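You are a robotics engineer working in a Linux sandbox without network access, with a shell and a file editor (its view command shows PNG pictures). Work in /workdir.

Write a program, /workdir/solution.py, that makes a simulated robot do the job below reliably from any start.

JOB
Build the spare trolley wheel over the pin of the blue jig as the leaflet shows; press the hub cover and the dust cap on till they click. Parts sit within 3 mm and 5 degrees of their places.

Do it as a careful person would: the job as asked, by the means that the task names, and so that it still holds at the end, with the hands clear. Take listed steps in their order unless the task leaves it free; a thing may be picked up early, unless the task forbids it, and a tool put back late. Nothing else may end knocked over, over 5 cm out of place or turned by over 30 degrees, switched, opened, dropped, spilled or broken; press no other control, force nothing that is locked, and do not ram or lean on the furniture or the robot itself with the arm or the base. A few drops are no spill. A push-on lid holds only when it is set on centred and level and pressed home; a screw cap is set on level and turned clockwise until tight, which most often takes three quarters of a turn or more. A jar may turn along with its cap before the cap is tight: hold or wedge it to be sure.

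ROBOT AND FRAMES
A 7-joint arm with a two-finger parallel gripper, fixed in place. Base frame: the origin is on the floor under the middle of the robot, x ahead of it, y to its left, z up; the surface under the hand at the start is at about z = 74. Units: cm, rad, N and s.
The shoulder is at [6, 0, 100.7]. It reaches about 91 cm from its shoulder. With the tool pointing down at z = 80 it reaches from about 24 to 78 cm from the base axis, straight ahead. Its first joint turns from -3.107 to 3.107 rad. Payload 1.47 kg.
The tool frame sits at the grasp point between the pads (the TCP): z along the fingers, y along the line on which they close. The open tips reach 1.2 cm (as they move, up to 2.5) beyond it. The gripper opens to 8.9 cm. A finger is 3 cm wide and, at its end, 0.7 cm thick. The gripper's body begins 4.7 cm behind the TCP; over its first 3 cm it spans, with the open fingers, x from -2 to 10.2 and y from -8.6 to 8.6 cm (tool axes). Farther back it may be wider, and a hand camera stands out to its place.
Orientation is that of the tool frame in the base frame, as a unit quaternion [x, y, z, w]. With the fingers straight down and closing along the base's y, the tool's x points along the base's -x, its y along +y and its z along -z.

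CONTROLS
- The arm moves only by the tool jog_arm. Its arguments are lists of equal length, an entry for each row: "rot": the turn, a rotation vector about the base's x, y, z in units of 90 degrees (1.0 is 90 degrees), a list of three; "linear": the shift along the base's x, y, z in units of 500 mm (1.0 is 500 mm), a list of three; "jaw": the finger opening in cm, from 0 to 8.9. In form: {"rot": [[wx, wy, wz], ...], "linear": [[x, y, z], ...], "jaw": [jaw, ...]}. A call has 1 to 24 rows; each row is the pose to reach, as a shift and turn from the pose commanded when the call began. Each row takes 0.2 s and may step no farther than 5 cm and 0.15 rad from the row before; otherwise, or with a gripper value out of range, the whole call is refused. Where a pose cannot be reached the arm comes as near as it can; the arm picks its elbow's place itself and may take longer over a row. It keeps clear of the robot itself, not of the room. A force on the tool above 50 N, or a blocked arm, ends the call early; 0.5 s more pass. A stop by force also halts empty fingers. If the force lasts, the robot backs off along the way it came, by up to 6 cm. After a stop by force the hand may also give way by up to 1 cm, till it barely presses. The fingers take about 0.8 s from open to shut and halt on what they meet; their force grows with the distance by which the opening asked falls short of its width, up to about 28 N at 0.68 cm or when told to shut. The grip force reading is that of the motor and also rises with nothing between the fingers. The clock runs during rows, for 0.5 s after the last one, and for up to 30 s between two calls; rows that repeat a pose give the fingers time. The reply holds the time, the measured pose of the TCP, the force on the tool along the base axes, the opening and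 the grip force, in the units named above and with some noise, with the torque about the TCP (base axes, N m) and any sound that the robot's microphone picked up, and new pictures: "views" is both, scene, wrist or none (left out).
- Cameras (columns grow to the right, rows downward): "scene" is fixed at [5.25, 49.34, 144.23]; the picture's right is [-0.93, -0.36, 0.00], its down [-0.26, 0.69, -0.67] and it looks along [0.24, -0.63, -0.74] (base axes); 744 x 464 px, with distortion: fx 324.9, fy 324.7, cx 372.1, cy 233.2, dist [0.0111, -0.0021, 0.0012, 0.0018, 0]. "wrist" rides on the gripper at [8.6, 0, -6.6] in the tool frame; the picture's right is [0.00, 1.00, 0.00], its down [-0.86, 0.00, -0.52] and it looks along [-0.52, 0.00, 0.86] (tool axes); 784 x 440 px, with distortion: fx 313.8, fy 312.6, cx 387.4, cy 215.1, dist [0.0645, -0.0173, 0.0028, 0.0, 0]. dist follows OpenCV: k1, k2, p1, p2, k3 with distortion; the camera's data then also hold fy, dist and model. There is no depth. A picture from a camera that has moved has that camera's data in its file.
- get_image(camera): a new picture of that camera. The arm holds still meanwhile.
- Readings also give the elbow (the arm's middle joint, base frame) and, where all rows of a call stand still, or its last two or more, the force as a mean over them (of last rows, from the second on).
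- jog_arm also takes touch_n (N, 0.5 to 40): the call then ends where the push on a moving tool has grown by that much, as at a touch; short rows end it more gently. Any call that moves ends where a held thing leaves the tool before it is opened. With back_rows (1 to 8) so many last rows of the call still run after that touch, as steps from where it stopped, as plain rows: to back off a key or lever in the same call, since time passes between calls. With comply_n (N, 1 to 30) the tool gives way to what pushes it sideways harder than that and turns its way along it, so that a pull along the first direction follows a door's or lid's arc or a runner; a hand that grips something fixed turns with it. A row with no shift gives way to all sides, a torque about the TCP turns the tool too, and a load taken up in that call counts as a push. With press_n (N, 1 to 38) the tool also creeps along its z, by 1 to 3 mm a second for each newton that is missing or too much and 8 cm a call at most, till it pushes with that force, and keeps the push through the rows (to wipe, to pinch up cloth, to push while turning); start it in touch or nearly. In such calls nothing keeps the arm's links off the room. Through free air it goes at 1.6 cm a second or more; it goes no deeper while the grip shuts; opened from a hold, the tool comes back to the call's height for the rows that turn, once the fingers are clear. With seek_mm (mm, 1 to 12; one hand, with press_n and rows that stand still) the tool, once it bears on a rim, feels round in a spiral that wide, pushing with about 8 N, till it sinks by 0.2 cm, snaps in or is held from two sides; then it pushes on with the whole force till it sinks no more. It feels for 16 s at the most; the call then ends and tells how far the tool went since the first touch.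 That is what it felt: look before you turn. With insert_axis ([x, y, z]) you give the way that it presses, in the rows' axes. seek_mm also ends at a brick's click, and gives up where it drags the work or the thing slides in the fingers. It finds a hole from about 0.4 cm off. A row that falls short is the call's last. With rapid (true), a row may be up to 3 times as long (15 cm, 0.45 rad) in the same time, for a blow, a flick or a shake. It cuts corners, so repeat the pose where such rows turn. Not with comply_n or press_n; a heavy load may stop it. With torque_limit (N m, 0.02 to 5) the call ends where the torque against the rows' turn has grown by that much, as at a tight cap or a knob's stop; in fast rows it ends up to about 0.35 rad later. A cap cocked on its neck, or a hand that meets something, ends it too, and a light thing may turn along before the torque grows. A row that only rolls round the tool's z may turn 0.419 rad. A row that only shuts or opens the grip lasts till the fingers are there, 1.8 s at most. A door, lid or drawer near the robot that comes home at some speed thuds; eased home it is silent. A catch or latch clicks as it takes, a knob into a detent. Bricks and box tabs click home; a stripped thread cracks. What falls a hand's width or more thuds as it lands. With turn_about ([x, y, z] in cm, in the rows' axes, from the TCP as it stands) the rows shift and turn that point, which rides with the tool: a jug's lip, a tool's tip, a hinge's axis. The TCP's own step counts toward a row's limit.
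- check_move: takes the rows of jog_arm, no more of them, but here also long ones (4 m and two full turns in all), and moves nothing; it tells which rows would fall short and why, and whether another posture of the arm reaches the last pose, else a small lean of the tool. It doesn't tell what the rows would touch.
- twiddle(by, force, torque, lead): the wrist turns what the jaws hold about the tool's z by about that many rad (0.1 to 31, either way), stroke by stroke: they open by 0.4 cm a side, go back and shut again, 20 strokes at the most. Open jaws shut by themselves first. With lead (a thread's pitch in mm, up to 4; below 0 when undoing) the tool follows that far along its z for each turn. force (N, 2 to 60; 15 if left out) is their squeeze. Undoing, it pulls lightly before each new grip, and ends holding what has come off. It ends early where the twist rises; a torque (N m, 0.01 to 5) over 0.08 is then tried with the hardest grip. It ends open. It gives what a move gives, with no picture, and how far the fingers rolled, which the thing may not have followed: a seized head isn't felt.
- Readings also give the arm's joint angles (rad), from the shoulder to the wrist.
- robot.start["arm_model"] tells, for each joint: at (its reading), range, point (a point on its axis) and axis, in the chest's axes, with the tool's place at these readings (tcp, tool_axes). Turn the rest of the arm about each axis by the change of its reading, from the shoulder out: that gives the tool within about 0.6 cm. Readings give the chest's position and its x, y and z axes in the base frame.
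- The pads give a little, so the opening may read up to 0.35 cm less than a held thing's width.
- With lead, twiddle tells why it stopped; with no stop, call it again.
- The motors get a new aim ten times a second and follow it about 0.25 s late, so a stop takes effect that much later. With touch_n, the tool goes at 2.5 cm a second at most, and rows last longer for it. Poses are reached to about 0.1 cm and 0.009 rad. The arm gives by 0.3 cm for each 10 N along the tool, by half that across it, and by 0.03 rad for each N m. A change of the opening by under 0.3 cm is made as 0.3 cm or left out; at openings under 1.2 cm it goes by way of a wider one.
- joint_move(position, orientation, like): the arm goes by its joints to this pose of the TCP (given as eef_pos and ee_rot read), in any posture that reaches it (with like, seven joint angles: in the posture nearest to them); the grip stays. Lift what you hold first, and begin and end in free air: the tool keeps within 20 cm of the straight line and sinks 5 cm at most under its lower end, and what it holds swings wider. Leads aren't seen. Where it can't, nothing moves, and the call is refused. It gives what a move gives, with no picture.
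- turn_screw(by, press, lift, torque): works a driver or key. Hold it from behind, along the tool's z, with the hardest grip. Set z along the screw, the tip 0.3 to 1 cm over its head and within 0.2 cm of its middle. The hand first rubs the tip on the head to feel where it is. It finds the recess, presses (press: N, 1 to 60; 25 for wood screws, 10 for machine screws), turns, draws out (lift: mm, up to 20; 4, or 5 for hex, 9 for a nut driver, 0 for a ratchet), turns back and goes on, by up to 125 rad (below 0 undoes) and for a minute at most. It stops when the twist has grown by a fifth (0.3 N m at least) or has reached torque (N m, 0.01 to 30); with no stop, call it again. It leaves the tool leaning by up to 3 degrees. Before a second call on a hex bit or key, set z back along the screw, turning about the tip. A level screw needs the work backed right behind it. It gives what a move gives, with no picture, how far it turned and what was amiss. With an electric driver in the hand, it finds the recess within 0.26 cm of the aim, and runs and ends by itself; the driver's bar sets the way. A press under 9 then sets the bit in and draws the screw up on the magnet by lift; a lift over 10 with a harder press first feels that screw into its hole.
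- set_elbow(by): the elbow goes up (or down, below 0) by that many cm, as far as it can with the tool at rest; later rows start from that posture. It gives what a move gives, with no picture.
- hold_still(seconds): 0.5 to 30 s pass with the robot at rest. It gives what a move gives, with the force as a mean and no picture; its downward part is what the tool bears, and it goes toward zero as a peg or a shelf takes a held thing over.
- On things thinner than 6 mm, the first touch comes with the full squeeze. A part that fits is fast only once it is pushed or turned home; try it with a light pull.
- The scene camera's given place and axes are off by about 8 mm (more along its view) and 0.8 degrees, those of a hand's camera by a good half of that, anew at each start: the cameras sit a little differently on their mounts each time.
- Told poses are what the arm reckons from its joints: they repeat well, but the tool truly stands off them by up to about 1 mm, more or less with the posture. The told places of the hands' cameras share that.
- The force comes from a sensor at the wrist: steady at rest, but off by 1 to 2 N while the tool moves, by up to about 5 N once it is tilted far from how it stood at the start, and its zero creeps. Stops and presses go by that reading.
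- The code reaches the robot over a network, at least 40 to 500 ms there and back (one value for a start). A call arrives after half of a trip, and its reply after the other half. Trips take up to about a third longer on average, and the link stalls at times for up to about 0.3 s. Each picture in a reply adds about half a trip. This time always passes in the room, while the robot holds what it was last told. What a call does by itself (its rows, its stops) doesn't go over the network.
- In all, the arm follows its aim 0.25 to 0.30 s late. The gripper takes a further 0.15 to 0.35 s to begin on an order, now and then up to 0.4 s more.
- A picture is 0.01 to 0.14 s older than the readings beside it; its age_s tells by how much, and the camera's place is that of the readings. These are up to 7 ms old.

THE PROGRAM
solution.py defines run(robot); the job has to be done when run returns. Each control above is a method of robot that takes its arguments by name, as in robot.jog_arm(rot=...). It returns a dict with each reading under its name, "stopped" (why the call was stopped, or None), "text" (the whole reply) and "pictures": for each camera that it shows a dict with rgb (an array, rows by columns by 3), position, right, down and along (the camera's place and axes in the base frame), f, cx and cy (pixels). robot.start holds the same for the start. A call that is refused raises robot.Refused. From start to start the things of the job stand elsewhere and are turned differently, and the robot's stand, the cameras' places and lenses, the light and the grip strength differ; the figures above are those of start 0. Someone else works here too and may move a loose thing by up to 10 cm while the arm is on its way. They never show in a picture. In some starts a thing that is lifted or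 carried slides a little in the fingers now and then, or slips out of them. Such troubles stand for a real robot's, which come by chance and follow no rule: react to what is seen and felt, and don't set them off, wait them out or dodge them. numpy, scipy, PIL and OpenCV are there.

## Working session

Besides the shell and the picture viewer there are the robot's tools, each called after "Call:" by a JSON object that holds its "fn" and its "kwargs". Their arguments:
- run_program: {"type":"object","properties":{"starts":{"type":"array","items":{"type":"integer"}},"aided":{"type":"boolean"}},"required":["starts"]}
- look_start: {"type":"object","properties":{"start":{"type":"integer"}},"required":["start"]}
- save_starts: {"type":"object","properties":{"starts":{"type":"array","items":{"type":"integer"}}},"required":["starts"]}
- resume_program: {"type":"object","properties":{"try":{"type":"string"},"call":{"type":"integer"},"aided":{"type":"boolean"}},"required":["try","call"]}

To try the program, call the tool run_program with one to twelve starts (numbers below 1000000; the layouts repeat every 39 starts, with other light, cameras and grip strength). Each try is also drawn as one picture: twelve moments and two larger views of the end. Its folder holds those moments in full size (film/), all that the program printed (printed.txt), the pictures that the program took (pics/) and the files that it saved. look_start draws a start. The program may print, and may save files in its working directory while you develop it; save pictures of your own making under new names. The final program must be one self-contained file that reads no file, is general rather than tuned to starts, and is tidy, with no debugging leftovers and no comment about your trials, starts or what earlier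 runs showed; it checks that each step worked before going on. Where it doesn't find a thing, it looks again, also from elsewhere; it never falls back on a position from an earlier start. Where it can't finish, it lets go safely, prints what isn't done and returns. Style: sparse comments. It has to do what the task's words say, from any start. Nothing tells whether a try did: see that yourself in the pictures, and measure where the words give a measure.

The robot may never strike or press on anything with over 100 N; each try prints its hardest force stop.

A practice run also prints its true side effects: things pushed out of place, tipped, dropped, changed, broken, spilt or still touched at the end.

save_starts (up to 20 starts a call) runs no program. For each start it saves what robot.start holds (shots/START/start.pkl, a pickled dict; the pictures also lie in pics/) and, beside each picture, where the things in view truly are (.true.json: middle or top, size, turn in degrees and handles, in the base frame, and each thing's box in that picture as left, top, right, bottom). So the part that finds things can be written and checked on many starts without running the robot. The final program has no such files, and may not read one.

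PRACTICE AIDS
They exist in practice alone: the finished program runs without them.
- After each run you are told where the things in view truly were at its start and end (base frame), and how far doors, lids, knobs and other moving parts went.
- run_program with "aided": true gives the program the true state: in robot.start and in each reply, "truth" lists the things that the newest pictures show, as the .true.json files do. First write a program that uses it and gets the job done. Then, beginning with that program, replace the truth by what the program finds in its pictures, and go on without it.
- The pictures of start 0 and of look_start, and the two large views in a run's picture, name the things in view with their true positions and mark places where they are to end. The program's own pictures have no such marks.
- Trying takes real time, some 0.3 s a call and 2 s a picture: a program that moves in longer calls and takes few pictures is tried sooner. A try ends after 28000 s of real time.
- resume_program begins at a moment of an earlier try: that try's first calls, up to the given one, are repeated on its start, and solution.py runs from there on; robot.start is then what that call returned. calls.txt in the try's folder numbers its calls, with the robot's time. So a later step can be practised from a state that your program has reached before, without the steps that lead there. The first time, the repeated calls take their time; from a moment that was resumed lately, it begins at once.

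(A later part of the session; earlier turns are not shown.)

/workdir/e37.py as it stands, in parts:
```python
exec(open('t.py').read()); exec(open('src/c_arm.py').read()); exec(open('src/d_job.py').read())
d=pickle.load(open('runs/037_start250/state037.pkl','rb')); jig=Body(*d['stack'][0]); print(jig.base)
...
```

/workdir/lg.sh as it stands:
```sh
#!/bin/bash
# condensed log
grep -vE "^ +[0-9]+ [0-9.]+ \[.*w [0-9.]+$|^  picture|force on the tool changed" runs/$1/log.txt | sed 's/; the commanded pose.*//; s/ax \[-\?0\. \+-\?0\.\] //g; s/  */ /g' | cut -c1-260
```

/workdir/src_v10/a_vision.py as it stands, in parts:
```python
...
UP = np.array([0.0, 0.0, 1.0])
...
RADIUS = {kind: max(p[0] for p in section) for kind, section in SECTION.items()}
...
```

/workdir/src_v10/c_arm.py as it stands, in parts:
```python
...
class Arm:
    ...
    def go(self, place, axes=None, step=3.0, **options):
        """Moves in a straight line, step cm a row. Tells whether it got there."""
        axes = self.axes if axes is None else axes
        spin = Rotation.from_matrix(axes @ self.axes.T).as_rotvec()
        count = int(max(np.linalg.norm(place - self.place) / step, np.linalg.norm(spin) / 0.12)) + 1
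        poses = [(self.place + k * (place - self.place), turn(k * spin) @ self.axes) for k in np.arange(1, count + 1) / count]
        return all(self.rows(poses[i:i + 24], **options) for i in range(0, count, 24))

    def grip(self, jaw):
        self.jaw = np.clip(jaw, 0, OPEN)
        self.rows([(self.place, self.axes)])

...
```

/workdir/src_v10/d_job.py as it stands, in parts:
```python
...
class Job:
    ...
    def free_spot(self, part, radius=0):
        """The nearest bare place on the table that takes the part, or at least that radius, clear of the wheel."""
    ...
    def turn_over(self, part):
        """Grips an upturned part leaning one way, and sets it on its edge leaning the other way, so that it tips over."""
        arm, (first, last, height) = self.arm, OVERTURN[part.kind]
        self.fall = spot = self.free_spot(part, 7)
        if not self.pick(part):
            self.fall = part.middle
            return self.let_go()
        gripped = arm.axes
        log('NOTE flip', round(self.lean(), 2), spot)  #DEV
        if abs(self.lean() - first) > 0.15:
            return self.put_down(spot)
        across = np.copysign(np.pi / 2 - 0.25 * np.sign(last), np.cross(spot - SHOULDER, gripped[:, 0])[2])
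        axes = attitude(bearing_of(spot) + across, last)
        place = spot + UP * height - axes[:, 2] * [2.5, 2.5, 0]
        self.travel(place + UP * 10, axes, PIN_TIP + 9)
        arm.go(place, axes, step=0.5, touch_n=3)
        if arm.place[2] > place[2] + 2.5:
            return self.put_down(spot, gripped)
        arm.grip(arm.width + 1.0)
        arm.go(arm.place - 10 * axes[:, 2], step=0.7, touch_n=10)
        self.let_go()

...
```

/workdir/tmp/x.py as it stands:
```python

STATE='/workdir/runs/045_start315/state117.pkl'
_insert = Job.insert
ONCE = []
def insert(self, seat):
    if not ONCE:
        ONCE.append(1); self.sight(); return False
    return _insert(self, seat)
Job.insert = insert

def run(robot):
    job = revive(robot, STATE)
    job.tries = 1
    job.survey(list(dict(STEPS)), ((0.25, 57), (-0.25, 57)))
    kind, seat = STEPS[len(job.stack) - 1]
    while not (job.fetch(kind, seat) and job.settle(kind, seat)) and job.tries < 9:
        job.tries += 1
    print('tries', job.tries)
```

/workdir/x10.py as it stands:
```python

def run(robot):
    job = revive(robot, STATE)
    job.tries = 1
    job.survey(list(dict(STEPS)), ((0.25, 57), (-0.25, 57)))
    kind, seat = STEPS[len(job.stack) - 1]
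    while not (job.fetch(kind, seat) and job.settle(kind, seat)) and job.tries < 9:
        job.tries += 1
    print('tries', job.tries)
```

Call:
{"fn": "run_program", "kwargs": {"starts": [318,319,320,321,322,323], "aided": true}}

```text
start 318: the program ran to its end; ended at 874 s after 388 calls; force stops 0; side effects: none; picture: runs/047_start318/film.png
truly, at the start (base frame, cm): axle sleeve middle [73.2, 7.1, 77.7], turned -103.0 degrees; ball bearing middle [72.5, 15.8, 74.5], turned 7.0 degrees; spacer tube middle [82.6, -8.2, 75.3], turned 43.0 degrees; hub dish middle [72.2, 27.5, 75.5], turned -87.0 degrees; wheel tyre middle [42.1, 26.4, 75.2], turned -158.0 degrees; ball bearing middle [56.5, 41.8, 74.5], turned -95.0 degrees; hub cover middle [45.3, 2.6, 75.3], turned 148.0 degrees; dust cap middle [58.5, 2.3, 74.6], turned -18.0 degrees; ink carton middle [36.0, -15.6, 74.9], turned -86.0 degrees; cable carton middle [49.5, -15.8, 74.8], turned -93.0 degrees; flat brown box left side middle [42.8, -23.8, 74.1], turned to 0.0 degrees (shut 90.0, open 0.0); flat brown box left front ear middle [33.6, -23.8, 74.1], turned to -0.0 degrees (shut 90.0, open 0.0); flat brown box left back ear middle [52.0, -23.8, 74.1], turned to 0.0 degrees (shut 90.0, open 0.0); flat brown box middle [42.8, -36.0, 74.1], turned -90.0 degrees; flat brown box front wall middle [33.7, -36.0, 74.1], turned to -0.0 degrees (shut 90.0, open 0.0); flat brown box left lid wing middle [61.0, -24.9, 74.1], turned to 0.0 degrees (shut 90.0, open 0.0)
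truly, at the end (base frame, cm): axle sleeve middle [60.5, 16.0, 77.7], turned -92.0 degrees; wheel tyre middle [60.5, 16.0, 77.1], turned -171.0 degrees; hub cover middle [60.6, 16.0, 78.5], turned 169.0 degrees; dust cap middle [60.6, 16.0, 79.6], turned -162.0 degrees; peg block middle [73.2, 7.1, 75.3], turned -103.0 degrees; wheel leaflet middle [91.4, 16.0, 87.3], turned -90.0 degrees; retaining ring middle [60.2, 48.0, 74.6], turned 90.0 degrees; thumb nut middle [67.2, 48.2, 74.8], turned 90.0 degrees; retaining ring middle [53.1, 48.4, 74.6], turned 90.0 degrees; cable carton middle [49.5, -15.8, 74.8], turned -93.0 degrees; thumb nut middle [74.0, 47.8, 74.8], turned 90.0 degrees
truly, parts that move: flat brown box left side turns from 90 (shut) to 0 (open) degrees: 0 at the start, 0 to 0 on the way, 0 at the end; flat brown box left front ear turns from 90 (shut) to 0 (open) degrees: -0 at the start, -0 to -0 on the way, -0 at the end; flat brown box left back ear turns from 90 (shut) to 0 (open) degrees: 0 at the start, 0 to 0 on the way, 0 at the end; flat brown box front wall turns from 90 (shut) to 0 (open) degrees: -0 at the start, -0 to -0 on the way, -0 at the end; flat brown box left lid wing turns from 90 (shut) to 0 (open) degrees: 0 at the start, 0 to 0 on the way, 0 at the end; flat brown box lid flap turns from 90 (shut) to 0 (open) degrees: 0 at the start, 0 to 0 on the way, 0 at the end; flat brown box lid turns from 90 (shut) to 0 (open) degrees: -0 at the start, -0 to -0 on the way, -0 at the end; flat brown box back wall turns from 90 (shut) to 0 (open) degrees: -0 at the start, -0 to -0 on the way, -0 at the end
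The wheel is built.

start 319: the program ran to its end; ended at 1031 s after 489 calls; force stops 0; side effects: none; picture: runs/047_start319/film.png
truly, at the start (base frame, cm): axle sleeve middle [66.5, 28.9, 77.7], turned -57.0 degrees; ball bearing middle [68.1, 20.3, 74.5], turned 137.0 degrees; spacer tube middle [74.8, 11.1, 75.3], turned -170.0 degrees; hub dish middle [48.7, 23.3, 75.5], turned 49.0 degrees; wheel tyre middle [53.0, 43.7, 75.2], turned 0.0 degrees; ball bearing middle [73.9, 38.5, 74.5], turned 164.0 degrees; hub cover middle [40.9, 9.7, 75.3], turned -1.0 degrees; dust cap middle [61.4, 11.3, 74.6], turned -99.0 degrees; peg block middle [66.5, 28.9, 75.3], turned -57.0 degrees; retaining ring middle [53.0, 58.3, 74.6], turned 90.0 degrees; retaining ring middle [60.2, 58.0, 74.6], turned 90.0 degrees
truly, at the end (base frame, cm): axle sleeve middle [60.5, 26.0, 77.7], turned -44.0 degrees; ball bearing middle [60.5, 26.0, 79.3], turned 167.0 degrees; wheel tyre middle [60.4, 25.9, 77.1], turned -29.0 degrees; hub cover middle [60.4, 25.9, 78.5], turned -13.0 degrees; dust cap middle [60.4, 25.9, 79.6], turned -22.0 degrees; peg block middle [66.5, 28.9, 75.3], turned -57.0 degrees; wheel leaflet middle [89.2, 33.8, 87.3], turned -92.0 degrees; retaining ring middle [60.2, 58.0, 74.6], turned 90.0 degrees; thumb nut middle [67.2, 58.2, 74.8], turned 90.0 degrees; retaining ring middle [53.0, 58.3, 74.6], turned 90.0 degrees; cable carton middle [49.5, -5.8, 74.8], turned -93.0 degrees; thumb nut middle [74.0, 57.8, 74.8], turned 90.0 degrees
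truly, parts that move: flat brown box left lid wing turns from 90 (shut) to 0 (open) degrees: 0 at the start, 0 to 0 on the way, 0 at the end; flat brown box left back ear turns from 90 (shut) to 0 (open) degrees: 0 at the start, 0 to 0 on the way, 0 at the end; flat brown box lid turns from 90 (shut) to 0 (open) degrees: -0 at the start, -0 to -0 on the way, -0 at the end; flat brown box lid flap turns from 90 (shut) to 0 (open) degrees: 0 at the start, 0 to 0 on the way, 0 at the end; flat brown box back wall turns from 90 (shut) to 0 (open) degrees: -0 at the start, -0 to -0 on the way, -0 at the end; flat brown box left side turns from 90 (shut) to 0 (open) degrees: 0 at the start, 0 to 0 on the way, 0 at the end; flat brown box left front ear turns from 90 (shut) to 0 (open) degrees: -0 at the start, -0 to -0 on the way, -0 at the end
The wheel is built.

start 320: the program ran to its end; ended at 2288 s after 800 calls; force stops 0; side effects: none; picture: runs/047_start320/film.png
truly, at the start (base frame, cm): axle sleeve middle [67.2, 5.6, 77.7], turned -122.0 degrees; ball bearing middle [72.7, -19.9, 74.5], turned 16.0 degrees; spacer tube middle [73.1, 13.5, 75.3], turned -56.0 degrees; hub dish middle [68.8, 27.7, 75.5], turned 163.0 degrees; wheel tyre middle [51.1, 24.4, 75.2], turned 176.0 degrees; ball bearing middle [69.3, -7.7, 74.5], turned -62.0 degrees; hub cover middle [50.2, 4.8, 75.3], turned -23.0 degrees; dust cap middle [48.5, -8.4, 74.6], turned 7.0 degrees; cable carton middle [49.5, -20.8, 74.8], turned -93.0 degrees; ink carton middle [36.0, -20.6, 74.9], turned -86.0 degrees; peg block middle [67.2, 5.6, 75.3], turned -122.0 degrees; flat brown box left side middle [42.8, -28.8, 74.1], turned to 0.0 degrees (shut 90.0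, open 0.0); flat brown box left back ear middle [52.0, -28.8, 74.1], turned to 0.0 degrees (shut 90.0, open 0.0); flat brown box left front ear middle [33.6, -28.8, 74.1], turned to -0.0 degrees (shut 90.0, open 0.0); flat brown box left lid wing middle [61.0, -29.9, 74.1], turned to 0.0 degrees (shut 90.0, open 0.0)
truly, at the end (base frame, cm): ball bearing middle [60.5, 11.1, 79.4], turned -11.0 degrees; wheel tyre middle [60.5, 11.2, 77.1], turned 124.0 degrees; hub cover middle [60.5, 11.2, 78.5], turned -11.0 degrees; dust cap middle [62.3, -7.1, 74.6], turned -151.0 degrees; peg block middle [67.3, 5.7, 75.3], turned -122.0 degrees; cable carton middle [49.5, -20.8, 74.8], turned -93.0 degrees; flat brown box left lid wing middle [61.0, -29.9, 74.1], turned to 0.0 degrees (shut 90.0, open 0.0); flat brown box left back ear middle [52.0, -28.8, 74.1], turned to 0.0 degrees (shut 90.0, open 0.0); ink carton middle [36.0, -20.6, 74.9], turned -86.0 degrees; flat brown box left side middle [42.8, -28.8, 74.1], turned to 0.0 degrees (shut 90.0, open 0.0); wheel leaflet middle [89.7, 21.3, 87.3], turned -91.0 degrees; flat brown box lid middle [60.7, -41.0, 74.1], turned to -0.0 degrees (shut 90.0, open 0.0)
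truly, parts that move: flat brown box left side turns from 90 (shut) to 0 (open) degrees: 0 at the start, 0 to 0 on the way, 0 at the end; flat brown box left back ear turns from 90 (shut) to 0 (open) degrees: 0 at the start, 0 to 0 on the way, 0 at the end; flat brown box left front ear turns from 90 (shut) to 0 (open) degrees: -0 at the start, -0 to -0 on the way, -0 at the end; flat brown box left lid wing turns from 90 (shut) to 0 (open) degrees: 0 at the start, 0 to 0 on the way, 0 at the end; flat brown box lid flap turns from 90 (shut) to 0 (open) degrees: 0 at the start, 0 to 0 on the way, 0 at the end; flat brown box lid turns from 90 (shut) to 0 (open) degrees: -0 at the start, -0 to -0 on the way, -0 at the end; flat brown box back wall turns from 90 (shut) to 0 (open) degrees: -0 at the start, -0 to -0 on the way, -0 at the end; flat brown box right lid wing turns from 90 (shut) to 0 (open) degrees: 0 at the start, 0 to 0 on the way, 0 at the end
Not done: the cap could not be put on the pin; the cap is not fitted

start 321: the program ran to its end; ended at 870 s after 413 calls; force stops 0; side effects: none; picture: runs/047_start321/film.png
truly, at the start (base frame, cm): axle sleeve middle [71.5, -7.0, 77.7], turned -122.0 degrees; ball bearing middle [74.2, 19.9, 74.5], turned 159.0 degrees; spacer tube middle [72.8, 8.5, 75.3], turned 20.0 degrees; hub dish middle [77.5, 33.1, 75.5], turned -77.0 degrees; wheel tyre middle [46.6, 25.3, 75.2], turned 2.0 degrees; ball bearing middle [53.7, 6.2, 74.5], turned -93.0 degrees; hub cover middle [56.2, -4.6, 75.3], turned -141.0 degrees; dust cap middle [76.5, -17.0, 74.6], turned -9.0 degrees; ink carton middle [41.0, -20.6, 74.9], turned -86.0 degrees; cable carton middle [54.5, -20.8, 74.8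], turned -93.0 degrees; peg block middle [71.5, -7.0, 75.3], turned -122.0 degrees
truly, at the end (base frame, cm): axle sleeve middle [65.5, 11.0, 77.8], turned -113.0 degrees; ball bearing middle [65.5, 11.0, 79.4], turned -159.0 degrees; wheel tyre middle [65.4, 11.0, 77.1], turned -21.0 degrees; hub cover middle [65.4, 11.0, 78.5], turned -117.0 degrees; dust cap middle [65.4, 11.0, 79.6], turned -113.0 degrees; peg block middle [71.5, -7.0, 75.3], turned -122.0 degrees; wheel leaflet middle [96.5, 20.5, 87.3], turned -88.0 degrees; retaining ring middle [65.2, 43.0, 74.6], turned 90.0 degrees; thumb nut middle [72.2, 43.2, 74.8], turned 90.0 degrees; retaining ring middle [58.0, 43.3, 74.6], turned 90.0 degrees; cable carton middle [54.5, -20.8, 74.8], turned -93.0 degrees; thumb nut middle [79.0, 42.8, 74.8], turned 90.0 degrees
truly, parts that move: flat brown box left lid wing turns from 90 (shut) to 0 (open) degrees: 0 at the start, 0 to 0 on the way, 0 at the end; flat brown box left back ear turns from 90 (shut) to 0 (open) degrees: 0 at the start, 0 to 0 on the way, 0 at the end; flat brown box left side turns from 90 (shut) to 0 (open) degrees: 0 at the start, 0 to 0 on the way, 0 at the end; flat brown box left front ear turns from 90 (shut) to 0 (open) degrees: -0 at the start, -0 to -0 on the way, -0 at the end; flat brown box lid flap turns from 90 (shut) to 0 (open) degrees: 0 at the start, 0 to 0 on the way, 0 at the end; flat brown box lid turns from 90 (shut) to 0 (open) degrees: -0 at the start, -0 to -0 on the way, -0 at the end; flat brown box back wall turns from 90 (shut) to 0 (open) degrees: -0 at the start, -0 to -0 on the way, -0 at the end
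The wheel is built.

start 322: the program ran to its end; ended at 1327 s after 563 calls; force stops 0; side effects: none; picture: runs/047_start322/film.png
truly, at the start (base frame, cm): axle sleeve middle [65.8, 4.0, 77.7], turned -98.0 degrees; ball bearing middle [78.0, 12.9, 74.5], turned 3.0 degrees; spacer tube middle [59.8, 1.9, 75.3], turned -151.0 degrees; hub dish middle [71.2, 23.1, 75.5], turned -87.0 degrees; wheel tyre middle [50.0, 29.6, 75.2], turned -170.0 degrees; ball bearing middle [69.6, 12.2, 74.5], turned 110.0 degrees; hub cover middle [47.0, 11.7, 75.3], turned -129.0 degrees; dust cap middle [57.5, -5.2, 74.6], turned -46.0 degrees; retaining ring middle [53.0, 43.3, 74.6], turned 90.0 degrees; retaining ring middle [52.5, 50.5, 74.6], turned 90.0 degrees; retaining ring middle [60.2, 43.0, 74.6], turned 90.0 degrees; retaining ring middle [59.8, 50.3, 74.6], turned 90.0 degrees
truly, at the end (base frame, cm): axle sleeve middle [60.5, 11.0, 77.8], turned -64.0 degrees; wheel tyre middle [60.6, 11.0, 77.1], turned 166.0 degrees; hub cover middle [60.6, 11.0, 78.5], turned -121.0 degrees; dust cap middle [60.6, 11.0, 79.6], turned 109.0 degrees; peg block middle [67.0, 3.3, 75.3], turned -115.0 degrees; wheel leaflet middle [92.3, 17.3, 87.3], turned -90.0 degrees; retaining ring middle [60.2, 43.0, 74.6], turned 90.0 degrees; thumb nut middle [67.2, 43.2, 74.8], turned 90.0 degrees; retaining ring middle [53.0, 43.3, 74.6], turned 90.0 degrees; cable carton middle [49.5, -20.8, 74.8], turned -93.0 degrees; thumb nut middle [74.0, 42.8, 74.8], turned 90.0 degrees
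truly, parts that move: flat brown box left lid wing turns from 90 (shut) to 0 (open) degrees: 0 at the start, 0 to 0 on the way, 0 at the end; flat brown box left back ear turns from 90 (shut) to 0 (open) degrees: 0 at the start, 0 to 0 on the way, 0 at the end; flat brown box left side turns from 90 (shut) to 0 (open) degrees: 0 at the start, 0 to 0 on the way, 0 at the end; flat brown box left front ear turns from 90 (shut) to 0 (open) degrees: -0 at the start, -0 to -0 on the way, -0 at the end; flat brown box lid turns from 90 (shut) to 0 (open) degrees: -0 at the start, -0 to -0 on the way, -0 at the end; flat brown box back wall turns from 90 (shut) to 0 (open) degrees: -0 at the start, -0 to -0 on the way, -0 at the end; flat brown box lid flap turns from 90 (shut) to 0 (open) degrees: 0 at the start, 0 to 0 on the way, 0 at the end
The wheel is built.

start 323: the program ran to its end; ended at 1206 s after 507 calls; force stops 0; side effects: none; picture: runs/047_start323/film.png
truly, at the start (base frame, cm): axle sleeve middle [73.0, 3.5, 77.7], turned -95.0 degrees; ball bearing middle [71.1, 41.2, 74.5], turned -179.0 degrees; spacer tube middle [61.9, 20.2, 75.3], turned -154.0 degrees; hub dish middle [77.9, 23.8, 75.5], turned 27.0 degrees; wheel tyre middle [58.9, 30.2, 75.2], turned -5.0 degrees; ball bearing middle [56.3, 14.8, 74.5], turned 175.0 degrees; hub cover middle [53.0, 1.9, 75.3], turned -159.0 degrees; dust cap middle [64.4, 7.8, 74.6], turned -171.0 degrees; retaining ring middle [63.0, 48.3, 74.6], turned 90.0 degrees; retaining ring middle [62.5, 55.5, 74.6], turned 90.0 degrees
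truly, at the end (base frame, cm): axle sleeve middle [70.5, 16.0, 77.7], turned -69.0 degrees; wheel tyre middle [70.4, 16.0, 77.1], turned 36.0 degrees; ball bearing middle [70.5, 16.0, 79.4], turned -172.0 degrees; hub cover middle [70.4, 15.9, 78.5], turned -148.0 degrees; dust cap middle [70.4, 15.9, 79.6], turned 91.0 degrees; peg block middle [73.0, 3.5, 75.3], turned -95.0 degrees; wheel leaflet middle [100.3, 13.3, 87.3], turned -94.0 degrees; retaining ring middle [70.2, 48.0, 74.6], turned 90.0 degrees; thumb nut middle [77.2, 48.2, 74.8], turned 90.0 degrees; retaining ring middle [63.0, 48.3, 74.6], turned 90.0 degrees; cable carton middle [59.5, -15.8, 74.8], turned -93.0 degrees; thumb nut middle [84.0, 47.8, 74.8], turned 90.0 degrees
truly, parts that move: flat brown box left back ear turns from 90 (shut) to 0 (open) degrees: 0 at the start, 0 to 0 on the way, 0 at the end; flat brown box left lid wing turns from 90 (shut) to 0 (open) degrees: 0 at the start, 0 to 0 on the way, 0 at the end; flat brown box left side turns from 90 (shut) to 0 (open) degrees: 0 at the start, 0 to 0 on the way, 0 at the end; flat brown box left front ear turns from 90 (shut) to 0 (open) degrees: -0 at the start, -0 to -0 on the way, -0 at the end; flat brown box lid turns from 90 (shut) to 0 (open) degrees: -0 at the start, -0 to -0 on the way, -0 at the end
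The wheel is built.
```

```bash
cd /workdir && ./lg.sh 047_start320 | grep -v ' Q ' | sed -n '/STEP cap 0/,$p' | grep -v '^loose' | cut -c1-170 | head -70
```

```text
STEP cap 0
close 0.6 cap [48.55 -8.41 74. ] ax [ 0. -0.] m 0.71
hover cap [48.56 -8.41 74.01] ax [ 0. -0.] m 0.67 lean -0.00 ('TRUE', ([48.5, -8.4, 74.6], 0, 7.0))
DROP cap [-3.99 -1.85 8.93]
NOTE SLIP [56.45 9.21 82.99]
STEP cap 1
dropped upturned cap [48.37 6.56 74.03] ax [ 1.1 -0.7] m 0.70 [48.38 6.55 74.69] 1 ('TRUE', ([48.4, 6.5, 74.6], 180, -158.0))
spot [18.82 61.92 -6.5 ]
hover upturned cap [48.45 6.48 74.04] ax [-0.1 -0.2] m 0.58 lean 1.02 ('TRUE', ([48.4, 6.5, 74.6], 180, -158.0))
NOTE flip 1.01 [61.92 -6.5 74. ]
STEP cap 2
dropped upturned cap [61.9 -6.41 73.95] ax [-0.6 -1.4] m 0.68 [61.9 -6.42 74.61] 1 
spot [ 0.1 61.92 -6.5 ]
hover upturned cap [61.91 -6.49 73.96] ax [-1.8 -0.7] m 0.57 lean 1.02 
NOTE flip 1.01 [61.92 -6.5 74. ]
STEP cap 3
dropped upturned cap [61.94 -6.36 74.01] ax [ 0.2 -1.4] m 0.70 [61.94 -6.38 74.67] 1 ('TRUE', ([62.0, -6.4, 74.6], 180, -157.0))
spot [ 0.14 61.92 -6.5 ]
hover upturned cap [61.97 -6.45 74.01] ax [-1. -0.7] m 0.58 lean 1.02 ('TRUE', ([62.0, -6.4, 74.6], 180, -157.0))
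NOTE flip 1.01 [61.92 -6.5 74. ]
 565 1443.3 [61.84 -7.68 89.97] F [0.7 0. 0.1] w 3.76 heard: thud stopped in row 4: the held thing left the tool
STEP cap 4
dropped upturned cap [61.68 -5.79 73.99] ax [ 0.5 -1.3] m 0.69 [61.68 -5.81 74.65] 1 ('TRUE', ([61.7, -5.9, 74.6], 180, -143.0))
spot [ 0.75 61.92 -6.5 ]
hover upturned cap [61.79 -5.88 74.01] ax [-1. -0.2] m 0.56 lean 1.02 ('TRUE', ([61.7, -5.9, 74.6], 180, -143.0))
NOTE flip 1.02 [61.92 -6.5 74. ]
STEP cap 5
dropped upturned cap [61.85 -6.16 73.96] ax [-0.1 -1.7] m 0.72 [61.85 -6.18 74.62] 2 ('TRUE', ([61.9, -6.2, 74.6], 180, -147.0))
spot [ 0.35 61.92 -6.5 ]
hover upturned cap [61.88 -6.24 73.98] ax [-1.4 -1. ] m 0.57 lean 1.03 ('TRUE', ([61.9, -6.2, 74.6], 180, -147.0))
NOTE flip 1.01 [61.92 -6.5 74. ]
STEP cap 6
dropped upturned cap [61.85 -6.67 73.88] ax [-0.3 -1.6] m 0.70 [61.85 -6.69 74.54] 2 ('TRUE', ([61.9, -6.8, 74.6], 180, -151.0))
spot [ 0.18 61.92 -6.5 ]
hover upturned cap [61.87 -6.76 73.9 ] ax [-1.2 -0.3] m 0.56 lean 1.03 ('TRUE', ([61.9, -6.8, 74.6], 180, -151.0))
NOTE flip 1.02 [61.92 -6.5 74. ]
STEP cap 7
dropped upturned cap [61.91 -6.46 73.91] ax [ 0. -1.1] m 0.69 [61.91 -6.48 74.57] 1 ('TRUE', ([61.9, -6.5, 74.6], 180, -151.0))
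spot [ 0.04 61.92 -6.5 ]
hover upturned cap [61.93 -6.53 73.93] ax [-1.4 -0.6] m 0.55 lean 1.02 ('TRUE', ([61.9, -6.5, 74.6], 180, -151.0))
NOTE flip 1.01 [61.92 -6.5 74. ]
STEP cap 8
dropped upturned cap [62.01 -6.44 73.93] ax [-0.7 -1.5] m 0.68 [62.01 -6.45 74.59] 2 
spot [ 0.11 61.92 -6.5 ]
hover upturned cap [62.04 -6.52 73.95] ax [-1.7 -0.6] m 0.58 lean 1.03 
NOTE flip 1.01 [61.92 -6.5 74. ]
 674 1835.0 [61.75 -7.78 86.69] F [ 0.3 -0.4 0.2] w 3.85 heard: thud stopped in row 19: the held thing left the tool
STEP cap 9
dropped upturned cap [61.86 -6.96 73.98] ax [ 0.3 -1.2] m 0.70 [61.86 -6.97 74.64] 1 
spot [ 0.36 62.22 -6.98]
hover upturned cap [61.88 -7. 73.99] ax [-1.5 -0.9] m 0.57 lean 1.02 
NOTE flip 1.0 [62.22 -6.98 74. ]
STEP cap 10
dropped upturned cap [62.26 -6.93 73.94] ax [-0.6 -1.2] m 0.70 [62.26 -6.94 74.6 ] 1 ('TRUE', ([62.3, -7.0, 74.6], 180, -152.0))
spot [ 0.07 62.22 -6.98]
hover upturned cap [62.28 -7. 73.95] ax [-1.5 -0.3] m 0.57 lean 1.02 ('TRUE', ([62.3, -7.0, 74.6], 180, -152.0))
NOTE flip 1.01 [62.22 -6.98 74. ]
STEP cap 11
dropped upturned cap [62.15 -6.95 73.84] ax [-0.6 -1.5] m 0.69 [62.15 -6.97 74.5 ] 2 
spot [ 0.07 62.22 -6.98]
hover upturned cap [62.2 -6.98 73.87] ax [ 0.3 -0.6] m 0.54 lean 1.03 
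NOTE flip 1.02 [62.22 -6.98 74. ]
STEP cap 12
dropped upturned cap [62.19 -7. 73.94] ax [-0.5 -1.7] m 0.67 [62.18 -7.02 74.6 ] 2 ('TRUE', ([62.2, -7.1, 74.6], 180, -152.0))
spot [ 0.04 62.22 -6.98]
hover upturned cap [62.21 -7.05 73.95] ax [-1.4 -0.4] m 0.57 lean 1.03 ('TRUE', ([62.2, -7.1, 74.6], 180, -152.0))
NOTE flip 1.02 [62.22 -6.98 74. ]
STEP cap 13
dropped upturned cap [62.19 -6.93 74. ] ax [-0. -1.2] m 0.71 [62.19 -6.94 74.66] 1 ('TRUE', ([62.2, -7.0, 74.6], 180, -152.0))
spot [ 0.06 62.22 -6.98]
```

```bash
cd /workdir && for s in 318 319 320 321 322 323; do echo -n "$s: "; grep -E "^STEP|^NOTE flip" runs/047_start$s/log.txt | awk '{printf "%s%s ", $2, ($1=="STEP"?$3:"")}'; echo; grep -ohE "hardest press[^N]*N" runs/047_start$s/log.txt | tail -1; done
```

```text
318: sleeve0 bearing0 bearing1 spacer0 dish0 dish1 tyre0 tyre1 cover0 cover1 bearing0 bearing1 bearing2 cap0 cap1 flip cap2 flip cap3 
319: sleeve0 bearing0 bearing1 bearing2 spacer0 dish0 dish1 tyre0 tyre1 tyre2 cover0 cover1 cover2 bearing0 bearing1 cap0 cap1 flip cap2 flip cap3 
320: sleeve0 bearing0 bearing1 spacer0 dish0 dish1 dish2 flip dish3 flip dish5 flip dish7 dish8 dish9 dish10 flip dish11 tyre0 tyre1 tyre3 cover0 cover1 bearing0 bearing1 cap0 cap1 flip cap2 flip cap3 flip cap4 flip cap5 flip cap6 flip cap7 flip cap8 flip cap9 flip cap10 flip cap11 flip cap12 flip cap13 flip cap14 flip 
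321: sleeve0 bearing0 bearing1 spacer0 dish0 dish1 dish3 flip dish4 tyre0 tyre1 cover0 cover1 bearing0 bearing1 cap0 cap1 
322: sleeve0 bearing0 bearing1 spacer0 dish0 dish1 tyre0 tyre1 cover0 cover1 bearing0 bearing1 bearing2 cap0 cap1 flip cap2 flip cap3 flip cap4 flip cap5 flip cap6 cap7 
323: sleeve0 bearing0 bearing1 spacer0 dish0 dish1 tyre0 tyre1 cover0 cover1 bearing0 bearing1 cap0 cap1 flip cap2 flip cap3 flip cap4 flip cap5 
```

```bash
cd /workdir && sed -n '/STEP cap 1$/,/STEP cap 2$/p' runs/047_start320/log.txt | sed 's/stopped in row \([0-9]*\): the force on the tool changed.*tool got/TOUCH \1/' | cut -c1-240; sed -n '/STEP cap 1$/,/STEP cap 3$/p' runs/047_start318/log.txt | sed -n '/NOTE flip/,/STEP/p' | sed 's/stopped in row \([0-9]*\): the force on the tool changed.*tool got/TOUCH \1/' | cut -c1-240
```

```text
STEP cap 1
    508 1236.0 [56.48  9.19 87.  ] F [ 0.3 -0.1 -0.3] w 8.89
    509 1237.9 [50.26  9.5  92.01] F [0.  0.2 0.1] w 8.89
  picture 100
    511 1239.3 [51.29  1.35 92.  ] F [-0.2 -0.1 -0.1] w 8.89
  picture 101
dropped upturned cap [48.37  6.56 74.03] ax [ 1.1 -0.7] m 0.70 [48.38  6.55 74.69] 1 ('TRUE', ([48.4, 6.5, 74.6], 180, -158.0))
spot [18.82 61.92 -6.5 ]
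    513 1273.2 [48.68  5.32 86.9 ] F [ 1.  -0.4  0.1] w 6.69 Q [ 1.82 -0.74 -2.    2.12  0.31  1.11 -2.09] [16.01, -19.51, 120.91]
    514 1276.9 [48.66  5.36 79.32] F [ 1.  -0.2  0.3] w 6.69 Q [ 1.93 -0.89 -2.15  2.11  0.22  0.98 -2.15] [18.8, -21.4, 116.88]
  picture 102
hover upturned cap [48.45  6.48 74.04] ax [-0.1 -0.2] m 0.58 lean 1.02 ('TRUE', ([48.4, 6.5, 74.6], 180, -158.0))
    516 1278.0 [48.82  5.18 79.32] F [ 1.  -0.2  0.3] w 6.69 Q [ 1.94 -0.89 -2.15  2.1   0.21  0.99 -2.15] [18.91, -21.4, 116.88]
    517 1280.1 [48.75  5.24 76.64] F [ 1.  -0.3  0.3] w 6.69 Q [ 1.97 -0.95 -2.19  2.09  0.18  0.95 -2.16] [19.81, -22.0, 115.19]
    518 1282.2 [48.75  5.23 76.66] F [ 1.06 -0.27  0.2 ] w 4.99 Q [ 1.97 -0.95 -2.19  2.09  0.18  0.95 -2.16] [19.81, -22.0, 115.19]
    519 1283.4 [48.69  5.29 78.65] F [ 1.1 -0.1 -0.2] w 4.99 Q [ 1.94 -0.9  -2.16  2.1   0.21  0.98 -2.15] [19.11, -21.49, 116.59]
NOTE flip 1.01 [61.92 -6.5  74.  ]
    520 1284.9 [48.66  5.28 89.96] F [ 1.1 -0.4 -0.2] w 4.99 Q [ 1.77 -0.69 -1.93  2.11  0.34  1.16 -2.07] [14.81, -18.71, 122.18]
    521 1289.4 [61.63 -4.24 91.42] F [-0.6 -0.4 -0.7] w 4.99 Q [ 2.81 -0.69 -2.32  1.77 -1.47  1.76 -0.75] [27.51, -3.21, 121.11]
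    522 1293.0 [61.6  -4.24 85.19] F [-0.4 -0.5 -0.4] w 4.99 TOUCH 15 Q [ 2.8  -0.85 -2.29  1.76 -1.57  1.8  -0.65] [30.2, -4.4, 117.52]
    523 1293.9 [61.56 -4.28 86.57] F [-0.2 -0.5 -0.3] w 4.99 Q [ 2.79 -0.82 -2.27  1.77 -1.56  1.8  -0.68] [29.68, -4.5, 118.2]
    524 1298.4 [62.21 -7.71 86.65] F [ 1.2 -0.1 -0.1] w 4.99 Q [ 2.06 -1.48 -1.71  1.16 -0.43  1.64 -1.71] [24.2, -23.42, 102.7]
    525 1303.9 [62.2  -7.75 77.24] F [ 0.9 -0.3  0.2] w 4.99 Q [ 2.09 -1.6  -1.79  1.11 -0.51  1.57 -1.81] [24.9, -22.92, 98.69]
    526 1305.2 [62.21 -7.74 76.7 ] F [ 1.2 -0.1  0.7] w 4.99 TOUCH 3 Q [ 2.09 -1.61 -1.8   1.11 -0.51  1.57 -1.81] [24.99, -22.8, 98.4]
    527 1306.7 [62.21 -7.75 76.7 ] F [ 1.18 -0.38  0.32] w 6.25 Q [ 2.09 -1.61 -1.8   1.11 -0.51  1.57 -1.81] [24.99, -22.8, 98.4]
    528 1308.7 [62.23 -7.73 86.04] F [ 1.2 -0.3  0.5] w 6.25 Q [ 2.06 -1.49 -1.7   1.16 -0.45  1.64 -1.7 ] [24.21, -23.5, 102.32]
    529 1309.6 [62.21 -7.7  86.97] F [ 1.2 -0.3  0. ] w 6.25 Q [ 2.05 -1.48 -1.7   1.16 -0.44  1.65 -1.69] [24.21, -23.49, 102.7]
    530 1313.2 [ 61.85  11.32 105.07] F [ 0.1  0.3 -0.2] w 6.25
    531 1315.7 [ 61.9   11.34 104.94] F [ 0.3  0.4 -0.1] w 6.25
  picture 103
STEP cap 2
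NOTE flip 0.97 [69.18 -5.88 74.  ]
    326 690.3 [65.04 -5.28 90.09] F [-2.5  0.   0.5] w 5.04 Q [ 1.97 -1.2  -1.89  1.45 -0.12  1.24 -1.71] [21.49, -23.71, 109.7]
    327 694.6 [68.86 -3.75 91.39] F [ 1.9 -0.6 -0.9] w 5.04 Q [ 2.91 -0.9  -2.33  1.44 -1.62  1.81 -0.9 ] [31.4, -2.09, 116.12]
    328 699.5 [68.83 -3.63 81.42] F [ 1.8 -0.3 -0.7] w 5.04 Q [ 2.92 -1.1  -2.33  1.42 -1.74  1.81 -0.78] [33.88, -2.5, 110.7]
    329 700.8 [68.83 -3.66 81.41] F [ 1.89 -0.23 -0.82] w 6.04 Q [ 2.92 -1.1  -2.33  1.42 -1.74  1.81 -0.78] [33.88, -2.5, 110.7]
    330 704.2 [68.21  0.85 83.73] F [ 3.5 -1.2 -1.3] w 6.04 TOUCH 10 Q [ 3.02 -1.11 -2.31  1.34 -1.71  1.92 -0.77] [34.11, 0.41, 110.39]
    331 705.7 [68.22  0.8  83.72] F [ 3.18 -0.91 -1.37] w 7.24 Q [ 3.01 -1.11 -2.31  1.34 -1.71  1.91 -0.77] [34.11, 0.3, 110.51]
    332 706.8 [68.17  0.91 86.05] F [ 1.9 -0.3 -0.9] w 7.24 Q [ 3.   -1.07 -2.29  1.36 -1.69  1.93 -0.8 ] [33.7, 0.1, 111.68]
    333 707.7 [68.18  0.82 87.01] F [ 1.8 -0.4 -0.7] w 7.24 Q [ 2.99 -1.05 -2.28  1.36 -1.69  1.93 -0.81] [33.5, 0.01, 112.2]
    334 712.0 [ 60.6   16.12 105.07] F [-0.7  0.3  1. ] w 7.24
    335 714.8 [ 60.71  16.11 104.96] F [-0.5  0.4  1. ] w 7.24
  picture 69
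STEP cap 2
NOTE flip 0.98 [69.18 -5.88 74.  ]
    348 766.0 [70.6  -9.34 90.02] F [ 1.2 -0.4 -0.7] w 5.04 Q [ 0.52  1.13 -0.78  0.99 -0.28  1.44  1.88] [32.12, 10.8, 109.9]
    349 770.5 [68.45 -8.07 91.4 ] F [-2.4  0.5  0.8] w 5.04 Q [-0.42  0.73 -0.08  1.46  1.2   1.46  0.94] [27.2, -9.92, 119.01]
    350 775.4 [68.42 -7.99 81.35] F [-2.4  0.5  0.8] w 5.04 Q [-0.43  0.92 -0.06  1.43  1.22  1.4   0.8 ] [29.9, -11.19, 114.41]
    351 776.9 [68.41 -7.99 81.36] F [-2.54  0.51  0.98] w 6.04 Q [-0.43  0.91 -0.06  1.43  1.22  1.4   0.8 ] [29.9, -11.19, 114.41]
    352 781.6 [ 65.36 -16.68  85.48] F [-2.4  0.4  1. ] w 6.04 Q [-0.56  0.9  -0.1   1.33  1.14  1.57  0.84] [27.89, -14.4, 114.79]
    353 782.9 [ 65.36 -16.65  85.47] F [-2.35  0.4   0.96] w 7.24 Q [-0.56  0.9  -0.1   1.33  1.14  1.57  0.84] [27.89, -14.4, 114.79]
    354 783.8 [ 65.34 -16.63  86.01] F [-2.5  0.5  1. ] w 7.24 Q [-0.56  0.89 -0.1   1.33  1.14  1.57  0.85] [27.82, -14.29, 115.0]
STEP cap 3
```

```bash
cd /workdir && for s in 319 322 323 321; do echo == $s; grep -E "^cal" runs/047_start$s/log.txt | cut -c40-80; grep -A6 "^NOTE flip" runs/047_start$s/log.txt | sed 's/stopped in row \([0-9]*\): the force on the tool changed.*tool got/TOUCH \1/; s/ Q .*//' | cut -c1-150 | grep -E "flip|TOUCH|stopped|reach|thud"; done; echo == 320; sed -n '/STEP dish 2$/,/STEP tyre 0/p' runs/047_start320/log.txt | sed 's/stopped in row \([0-9]*\): the force on the tool changed.*tool got/TOUCH \1/; s/ Q .*//' | grep -E "flip|TOUCH|stopped|reach|thud|^STEP|^dropped|^hover" | cut -c1-190; ls runs/047_start320/state*
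```

```text
== 319
7] jig [60.46 26.01 74.  ] ax [0. 0.] m 1
NOTE flip 0.98 [43.3  25.08 74.  ]
NOTE flip 0.99 [43.3  25.08 74.  ]
== 322
4] jig [60.56 11.06 74.  ] ax [0. 0.] m 0
NOTE flip 0.97 [51.22 25.54 74.  ]
    421 861.4 [49.65 27.18 86.37] F [ 0.6  0.5 -0.5] w 4.01 heard: thud stopped in row 11: the held thing left the tool; the commanded pose is now the
NOTE flip 0.99 [53.18 26.52 74.  ]
    442 935.5 [53.77 24.3  85.2 ] F [-1.7 -1.7  0.2] w 5.03 TOUCH 15
NOTE flip 1.03 [53.18 26.52 74.  ]
    463 1014.1 [53.75 24.36 85.22] F [-1.  -1.4 -0.5] w 5.07 TOUCH 15
NOTE flip 0.99 [53.18 26.52 74.  ]
    484 1091.7 [53.78 24.31 85.19] F [-0.6 -1.7 -0.7] w 5.07 TOUCH 15
NOTE flip 1.0 [53.18 26.52 74.  ]
    505 1169.9 [53.75 24.26 85.26] F [-0.7 -2.1 -0.8] w 5.07 TOUCH 15
    508 1177.5 [52.75 27.58 83.71] F [ 0.8  0.5 -0.5] w 3.77 stopped in row 8: the held thing left the tool; the commanded pose is now the measured on
== 323
8] jig [70.49 15.92 74.  ] ax [0. 0.] m 0
NOTE flip 0.98 [45.38 19.96 74.  ]
NOTE flip 1.0 [45.38 19.96 74.  ]
NOTE flip 1.01 [45.38 19.96 74.  ]
NOTE flip 0.92 [45.38 19.96 74.  ]
== 321
7] jig [65.48 11.05 74.  ] ax [0. 0.] m 1
NOTE flip -0.71 [59.96 32.66 74.  ]
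    154 321.1 [60.84 30.68 78.08] F [ 0.   0.4 -0.7] w 3.91 the wrist leant on something, up to 28 N TOUCH 21
    156 324.6 [61.38 28.62 78.66] F [0.5 3.7 0.8] w 4.93 the wrist leant on something, up to 16 N TOUCH 6
== 320
STEP dish 2
dropped upturned dish [45.27 11.67 73.92] ax [-2.6  2.5] m 0.54 [45.2  11.73 75.42] 4 ('TRUE', ([45.2, 11.6, 75.7], 174, 5.0))
hover upturned dish [44.95 11.93 73.98] ax [-2.9  3.4] m 0.33 lean -0.65 ('TRUE', ([45.2, 11.6, 75.7], 174, 5.0))
NOTE flip -0.71 [62.46 -6.88 74.  ]
    179 361.3 [62.18 -4.62 79.62] F [-1.3 -2.7  1.4] w 3.87 TOUCH 18
    181 365.0 [61.85 -2.27 80.57] F [ 0.3 -2.6  0. ] w 4.88 TOUCH 7
STEP dish 3
dropped upturned dish [ 63.85 -16.13  73.92] ax [ -0.7 -22.9] m 0.27 [ 63.83 -16.73  75.29] 24 
hover upturned dish [ 63.72 -17.47  74.05] ax [ 0. -0.] m 0.29 lean -0.70 
NOTE flip -0.71 [72.06 -6.96 74.  ]
    203 447.5 [ 68.1  -10.38  89.88] F [-0.4 -0.6 -0.7] w 1.8 heard: thud stopped in row 10: the held thing left the tool; the commanded pose is now the measured one
    205 454.9 [71.63 -4.68 77.59] F [-0.9 -0.6  0.1] w 0.0 TOUCH 5
STEP dish 5
dropped upturned dish [ 80.24 -15.64  76.69] ax [  0.1 -50.3] m 0.16 [ 80.25 -16.96  77.41] 61 ('TRUE', ([73.3, -26.4, 75.5], 180, 51.0))
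hover upturned dish [ 73.41 -26.43  74.  ] ax [ 0. -0.] m 0.38 lean 0.20 ('TRUE', ([73.3, -26.4, 75.5], 180, 51.0))
NOTE flip 0.2 [ 64.86 -10.42  74.  ]
    231 555.0 [ 65.66 -10.81  79.33] F [-0.1 -0.1 -0.5] w 3.87 TOUCH 3
STEP dish 7
dropped upturned dish [ 64.79 -10.51  74.13] ax [3.5 0.2] m 0.52 [ 64.89 -10.5   75.62] 4 ('TRUE', ([64.9, -10.5, 75.5], 180, 51.0))
hover upturned dish [ 64.76 -10.59  74.11] ax [2.6 0.5] m 0.21 lean -0.68 ('TRUE', ([64.9, -10.5, 75.5], 180, 51.0))
STEP dish 8
dropped upturned dish [ 64.85 -10.56  74.13] ax [0.6 3. ] m 0.52 [ 64.86 -10.48  75.63] 3 ('TRUE', ([64.9, -10.5, 75.5], 180, 51.0))
hover upturned dish [ 64.82 -10.68  74.12] ax [0.8 4. ] m 0.21 lean -0.65 ('TRUE', ([64.9, -10.5, 75.5], 180, 51.0))
STEP dish 9
dropped upturned dish [ 64.83 -10.45  74.08] ax [ 1.2 -2.6] m 0.53 [ 64.86 -10.52  75.58] 3 ('TRUE', ([64.9, -10.5, 75.5], 180, 51.0))
hover upturned dish [ 64.89 -10.66  74.06] ax [ 0.3 -1.2] m 0.36 lean -0.74 ('TRUE', ([64.9, -10.5, 75.5], 180, 51.0))
    265 701.8 [ 64.8  -11.22  80.7 ] F [ 0.4  0.  -0.5] w 0.0 stopped in row 3: the held thing left the tool; the commanded pose is now the measured one
STEP dish 10
dropped upturned dish [63.98 -9.99 74.05] ax [ 0.8 -2.6] m 0.53 [ 64.   -10.06  75.55] 3 
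hover upturned dish [ 64.05 -10.52  74.06] ax [ 0.4 -1.8] m 0.31 lean -0.74 
NOTE flip -0.71 [64.22 -9.92 74.  ]
    283 766.8 [64.35 -7.62 77.86] F [-0.5 -0.3 -0.5] w 0.0 the wrist leant on something, up to 22 N stopped in row 21: the held thing left the tool; the commanded pose is now the measured on
STEP dish 11
dropped dish [ 61.86 -12.71  73.99] ax [ 0.1 -0.2] m 0.73 [ 61.86 -12.72  75.49] 0 ('TRUE', ([61.9, -12.7, 75.5], 0, -27.0))
hover dish [ 61.86 -12.73  74.01] ax [ 0.1 -0.2] m 0.67 lean -0.00 ('TRUE', ([61.9, -12.7, 75.5], 0, -27.0))
    309 848.7 [60.48 11.08 78.81] F [0.6 0.1 0. ] w 3.87 TOUCH 24
hover cover [50.29  4.72 74.06] ax [ 0. -0.] m 0.54 lean -0.00 ('TRUE', ([50.3, 4.7, 75.3], 0, -23.0))
    330 883.2 [48.84  2.93 78.1 ] F [ 0.7  0.3 -0.2] w 4.4 TOUCH 3
STEP tyre 0
runs/047_start320/state023.pkl
runs/047_start320/state044.pkl
runs/047_start320/state062.pkl
runs/047_start320/state094.pkl
runs/047_start320/state135.pkl
runs/047_start320/state150.pkl
runs/047_start320/state163.pkl
runs/047_start320/state183.pkl
runs/047_start320/state209.pkl
runs/047_start320/state233.pkl
runs/047_start320/state243.pkl
runs/047_start320/state253.pkl
runs/047_start320/state267.pkl
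runs/047_start320/state287.pkl
runs/047_start320/state337.pkl
runs/047_start320/state344.pkl
runs/047_start320/state364.pkl
runs/047_start320/state390.pkl
runs/047_start320/state405.pkl
runs/047_start320/state439.pkl
runs/047_start320/state457.pkl
runs/047_start320/state489.pkl
runs/047_start320/state507.pkl
runs/047_start320/state532.pkl
runs/047_start320/state552.pkl
runs/047_start320/state570.pkl
runs/047_start320/state595.pkl
runs/047_start320/state615.pkl
runs/047_start320/state636.pkl
runs/047_start320/state657.pkl
runs/047_start320/state675.pkl
runs/047_start320/state696.pkl
runs/047_start320/state717.pkl
runs/047_start320/state738.pkl
runs/047_start320/state759.pkl
runs/047_start320/state780.pkl
```

```bash
cd /workdir && python - <<'EOF'
def sub(s,a,b):
    assert s.count(a)==1,(a,s.count(a)); return s.replace(a,b)
p='src/d_job.py'; s=open(p).read()
s=sub(s,"self.free_spot(part, 7)","self.free_spot(part, 10)")
s=sub(s,'''        place = spot + UP * height - axes[:, 2] * [2.5, 2.5, 0]
''','''        place = spot + UP * height + axes[:, 2] * [4, 4, 0]
''')
s=sub(s,'''        arm.grip(arm.width + 1.0)
        arm.go(arm.place - 10 * axes[:, 2], step=0.7, touch_n=10)
''','''        self.fall = place
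        arm.grip(arm.width + 1.0)
        arm.go(arm.place - 1.8 * RADIUS[part.kind] * axes[:, 2], step=0.7, touch_n=10)
''')
open(p,'w').write(s)
EOF
(echo; echo "STATE='/workdir/runs/047_start320/state507.pkl'"; sed 's/job.survey(list(dict(STEPS))/job.fall = np.array([56.45, 9.21, 83]); job.survey(["cap"]/' x10.py) > tmp/x.py && ./build.sh tmp/x.py
```

```text
(no output)
```

Call:
{"fn": "resume_program", "kwargs": {"try": "047_start320", "call": 507, "aided": true}}

```text
start 320: the program ran to its end; ended at 1394 s after 58 calls; force stops 0; side effects: none; picture: runs/048_start320/film.png
truly, at the start (base frame, cm): axle sleeve middle [67.2, 5.6, 77.7], turned -122.0 degrees; ball bearing middle [72.7, -19.9, 74.5], turned 16.0 degrees; spacer tube middle [73.1, 13.5, 75.3], turned -56.0 degrees; hub dish middle [68.8, 27.7, 75.5], turned 163.0 degrees; wheel tyre middle [51.1, 24.4, 75.2], turned 176.0 degrees; ball bearing middle [69.3, -7.7, 74.5], turned -62.0 degrees; hub cover middle [50.2, 4.8, 75.3], turned -23.0 degrees; dust cap middle [48.5, -8.4, 74.6], turned 7.0 degrees; cable carton middle [49.5, -20.8, 74.8], turned -93.0 degrees; ink carton middle [36.0, -20.6, 74.9], turned -86.0 degrees; peg block middle [67.2, 5.6, 75.3], turned -122.0 degrees; flat brown box left side middle [42.8, -28.8, 74.1], turned to 0.0 degrees (shut 90.0, open 0.0); flat brown box left back ear middle [52.0, -28.8, 74.1], turned to 0.0 degrees (shut 90.0, open 0.0); flat brown box left front ear middle [33.6, -28.8, 74.1], turned to -0.0 degrees (shut 90.0, open 0.0); flat brown box left lid wing middle [61.0, -29.9, 74.1], turned to 0.0 degrees (shut 90.0, open 0.0)
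truly, at the end (base frame, cm): axle sleeve middle [60.5, 11.0, 77.7], turned -115.0 degrees; wheel tyre middle [60.4, 11.0, 77.1], turned 119.0 degrees; hub cover middle [60.4, 11.0, 78.5], turned -16.0 degrees; dust cap middle [60.4, 11.0, 79.6], turned 155.0 degrees; peg block middle [67.3, 5.7, 75.3], turned -122.0 degrees; wheel leaflet middle [89.7, 21.3, 87.3], turned -91.0 degrees; retaining ring middle [60.2, 43.0, 74.6], turned 90.0 degrees; thumb nut middle [67.2, 43.2, 74.8], turned 90.0 degrees; retaining ring middle [53.0, 43.3, 74.6], turned 90.0 degrees; cable carton middle [49.5, -20.8, 74.8], turned -93.0 degrees; thumb nut middle [74.0, 42.8, 74.8], turned 90.0 degrees; retaining ring middle [59.8, 50.3, 74.6], turned 90.0 degrees; retaining ring middle [67.0, 50.4, 74.6], turned 90.0 degrees; ink carton middle [36.0, -20.6, 74.9], turned -86.0 degrees; retaining ring middle [52.5, 50.5, 74.6], turned 90.0 degrees; flat brown box left back ear middle [52.0, -28.8, 74.1], turned to 0.0 degrees (shut 90.0, open 0.0)
truly, parts that move: flat brown box left side turns from 90 (shut) to 0 (open) degrees: 0 at the start, 0 to 0 on the way, 0 at the end; flat brown box left back ear turns from 90 (shut) to 0 (open) degrees: 0 at the start, 0 to 0 on the way, 0 at the end; flat brown box left front ear turns from 90 (shut) to 0 (open) degrees: -0 at the start, -0 to -0 on the way, -0 at the end; flat brown box left lid wing turns from 90 (shut) to 0 (open) degrees: 0 at the start, 0 to 0 on the way, 0 at the end; flat brown box lid flap turns from 90 (shut) to 0 (open) degrees: 0 at the start, 0 to 0 on the way, 0 at the end; flat brown box lid turns from 90 (shut) to 0 (open) degrees: -0 at the start, -0 to -0 on the way, -0 at the end; flat brown box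 back wall turns from 90 (shut) to 0 (open) degrees: -0 at the start, -0 to -0 on the way, -0 at the end; flat brown box right lid wing turns from 90 (shut) to 0 (open) degrees: 0 at the start, 0 to 0 on the way, 0 at the end
tries 2
```

```bash
cd /workdir && sed 's/stopped in row \([0-9]*\): the force on the tool changed.*tool got/TOUCH \1/; s/ Q .*//' runs/048_start320/log.txt | grep -E "TOUCH|stopped|reach|thud|^[a-zA-Z]" | cut -c1-170
```

```text
loose spacer [74. 51.] 0.34; spacer [72. 48.] 0.27; tyre [55. 13.] 0.00; cover [54.  9.] 0.00; bearing [60.  7.] 0.00; cap [49.  7.] 0.20;
STEP cap 1
dropped upturned cap [48.37  6.55 74.04] ax [ 1.1 -0.5] m 0.71 [48.38  6.54 74.7 ] 1 ('TRUE', ([48.4, 6.5, 74.6], 180, -158.0))
spot [ 32.15  63.96 -10.4 ]
hover upturned cap [48.44  6.52 74.05] ax [ 0.5 -0.2] m 0.57 lean 1.01 ('TRUE', ([48.4, 6.5, 74.6], 180, -158.0))
NOTE flip 1.01 [ 63.96 -10.4   74.  ]
STEP cap 2
dropped cap [ 64.36 -13.79  73.9 ] ax [ 1.2 -0.6] m 0.85 [ 64.37 -13.8   74.56] 1 ('TRUE', ([64.4, -13.8, 74.6], 0, 174.0))
hover cap [ 64.36 -13.83  73.92] ax [1.2 0.3] m 0.64 lean -0.01 ('TRUE', ([64.4, -13.8, 74.6], 0, 174.0))
sight cap [57.04 10.38 82.96] ax [-0.1  0.2] m 0.00 | cap [57.04 10.38 83.03] ax [-0.4  0.5] m 0.62 [57.03 10.38 83.69] ('TRUE', ([57.0, 10.4, 83.7], 2, 153.0))
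    551 1374.3 [60.48 11.01 82.09] F [ 0.3 -0.3 -0.1] w 5.08 TOUCH 9
lowered to 4.53
inspect cap [60.48 11.   79.07] ax [-0.1  0.1] m 0.85 level 3.87 unc 0.08 ('TRUE', ([60.4, 11.0, 79.7], 0, 155.0))
    559 1385.8 [60.54 11.04 82.79] F [ 0.5 -0.3  0.6] w 2.4 TOUCH 6
pressed True 3.65 [-2.21 -1.37 13.47]
inspect cap [60.46 11.02 78.97] ax [-0.2 -0.1] m 0.85 level 3.77 unc 0.07 ('TRUE', ([60.4, 11.0, 79.6], 0, 155.0))
```

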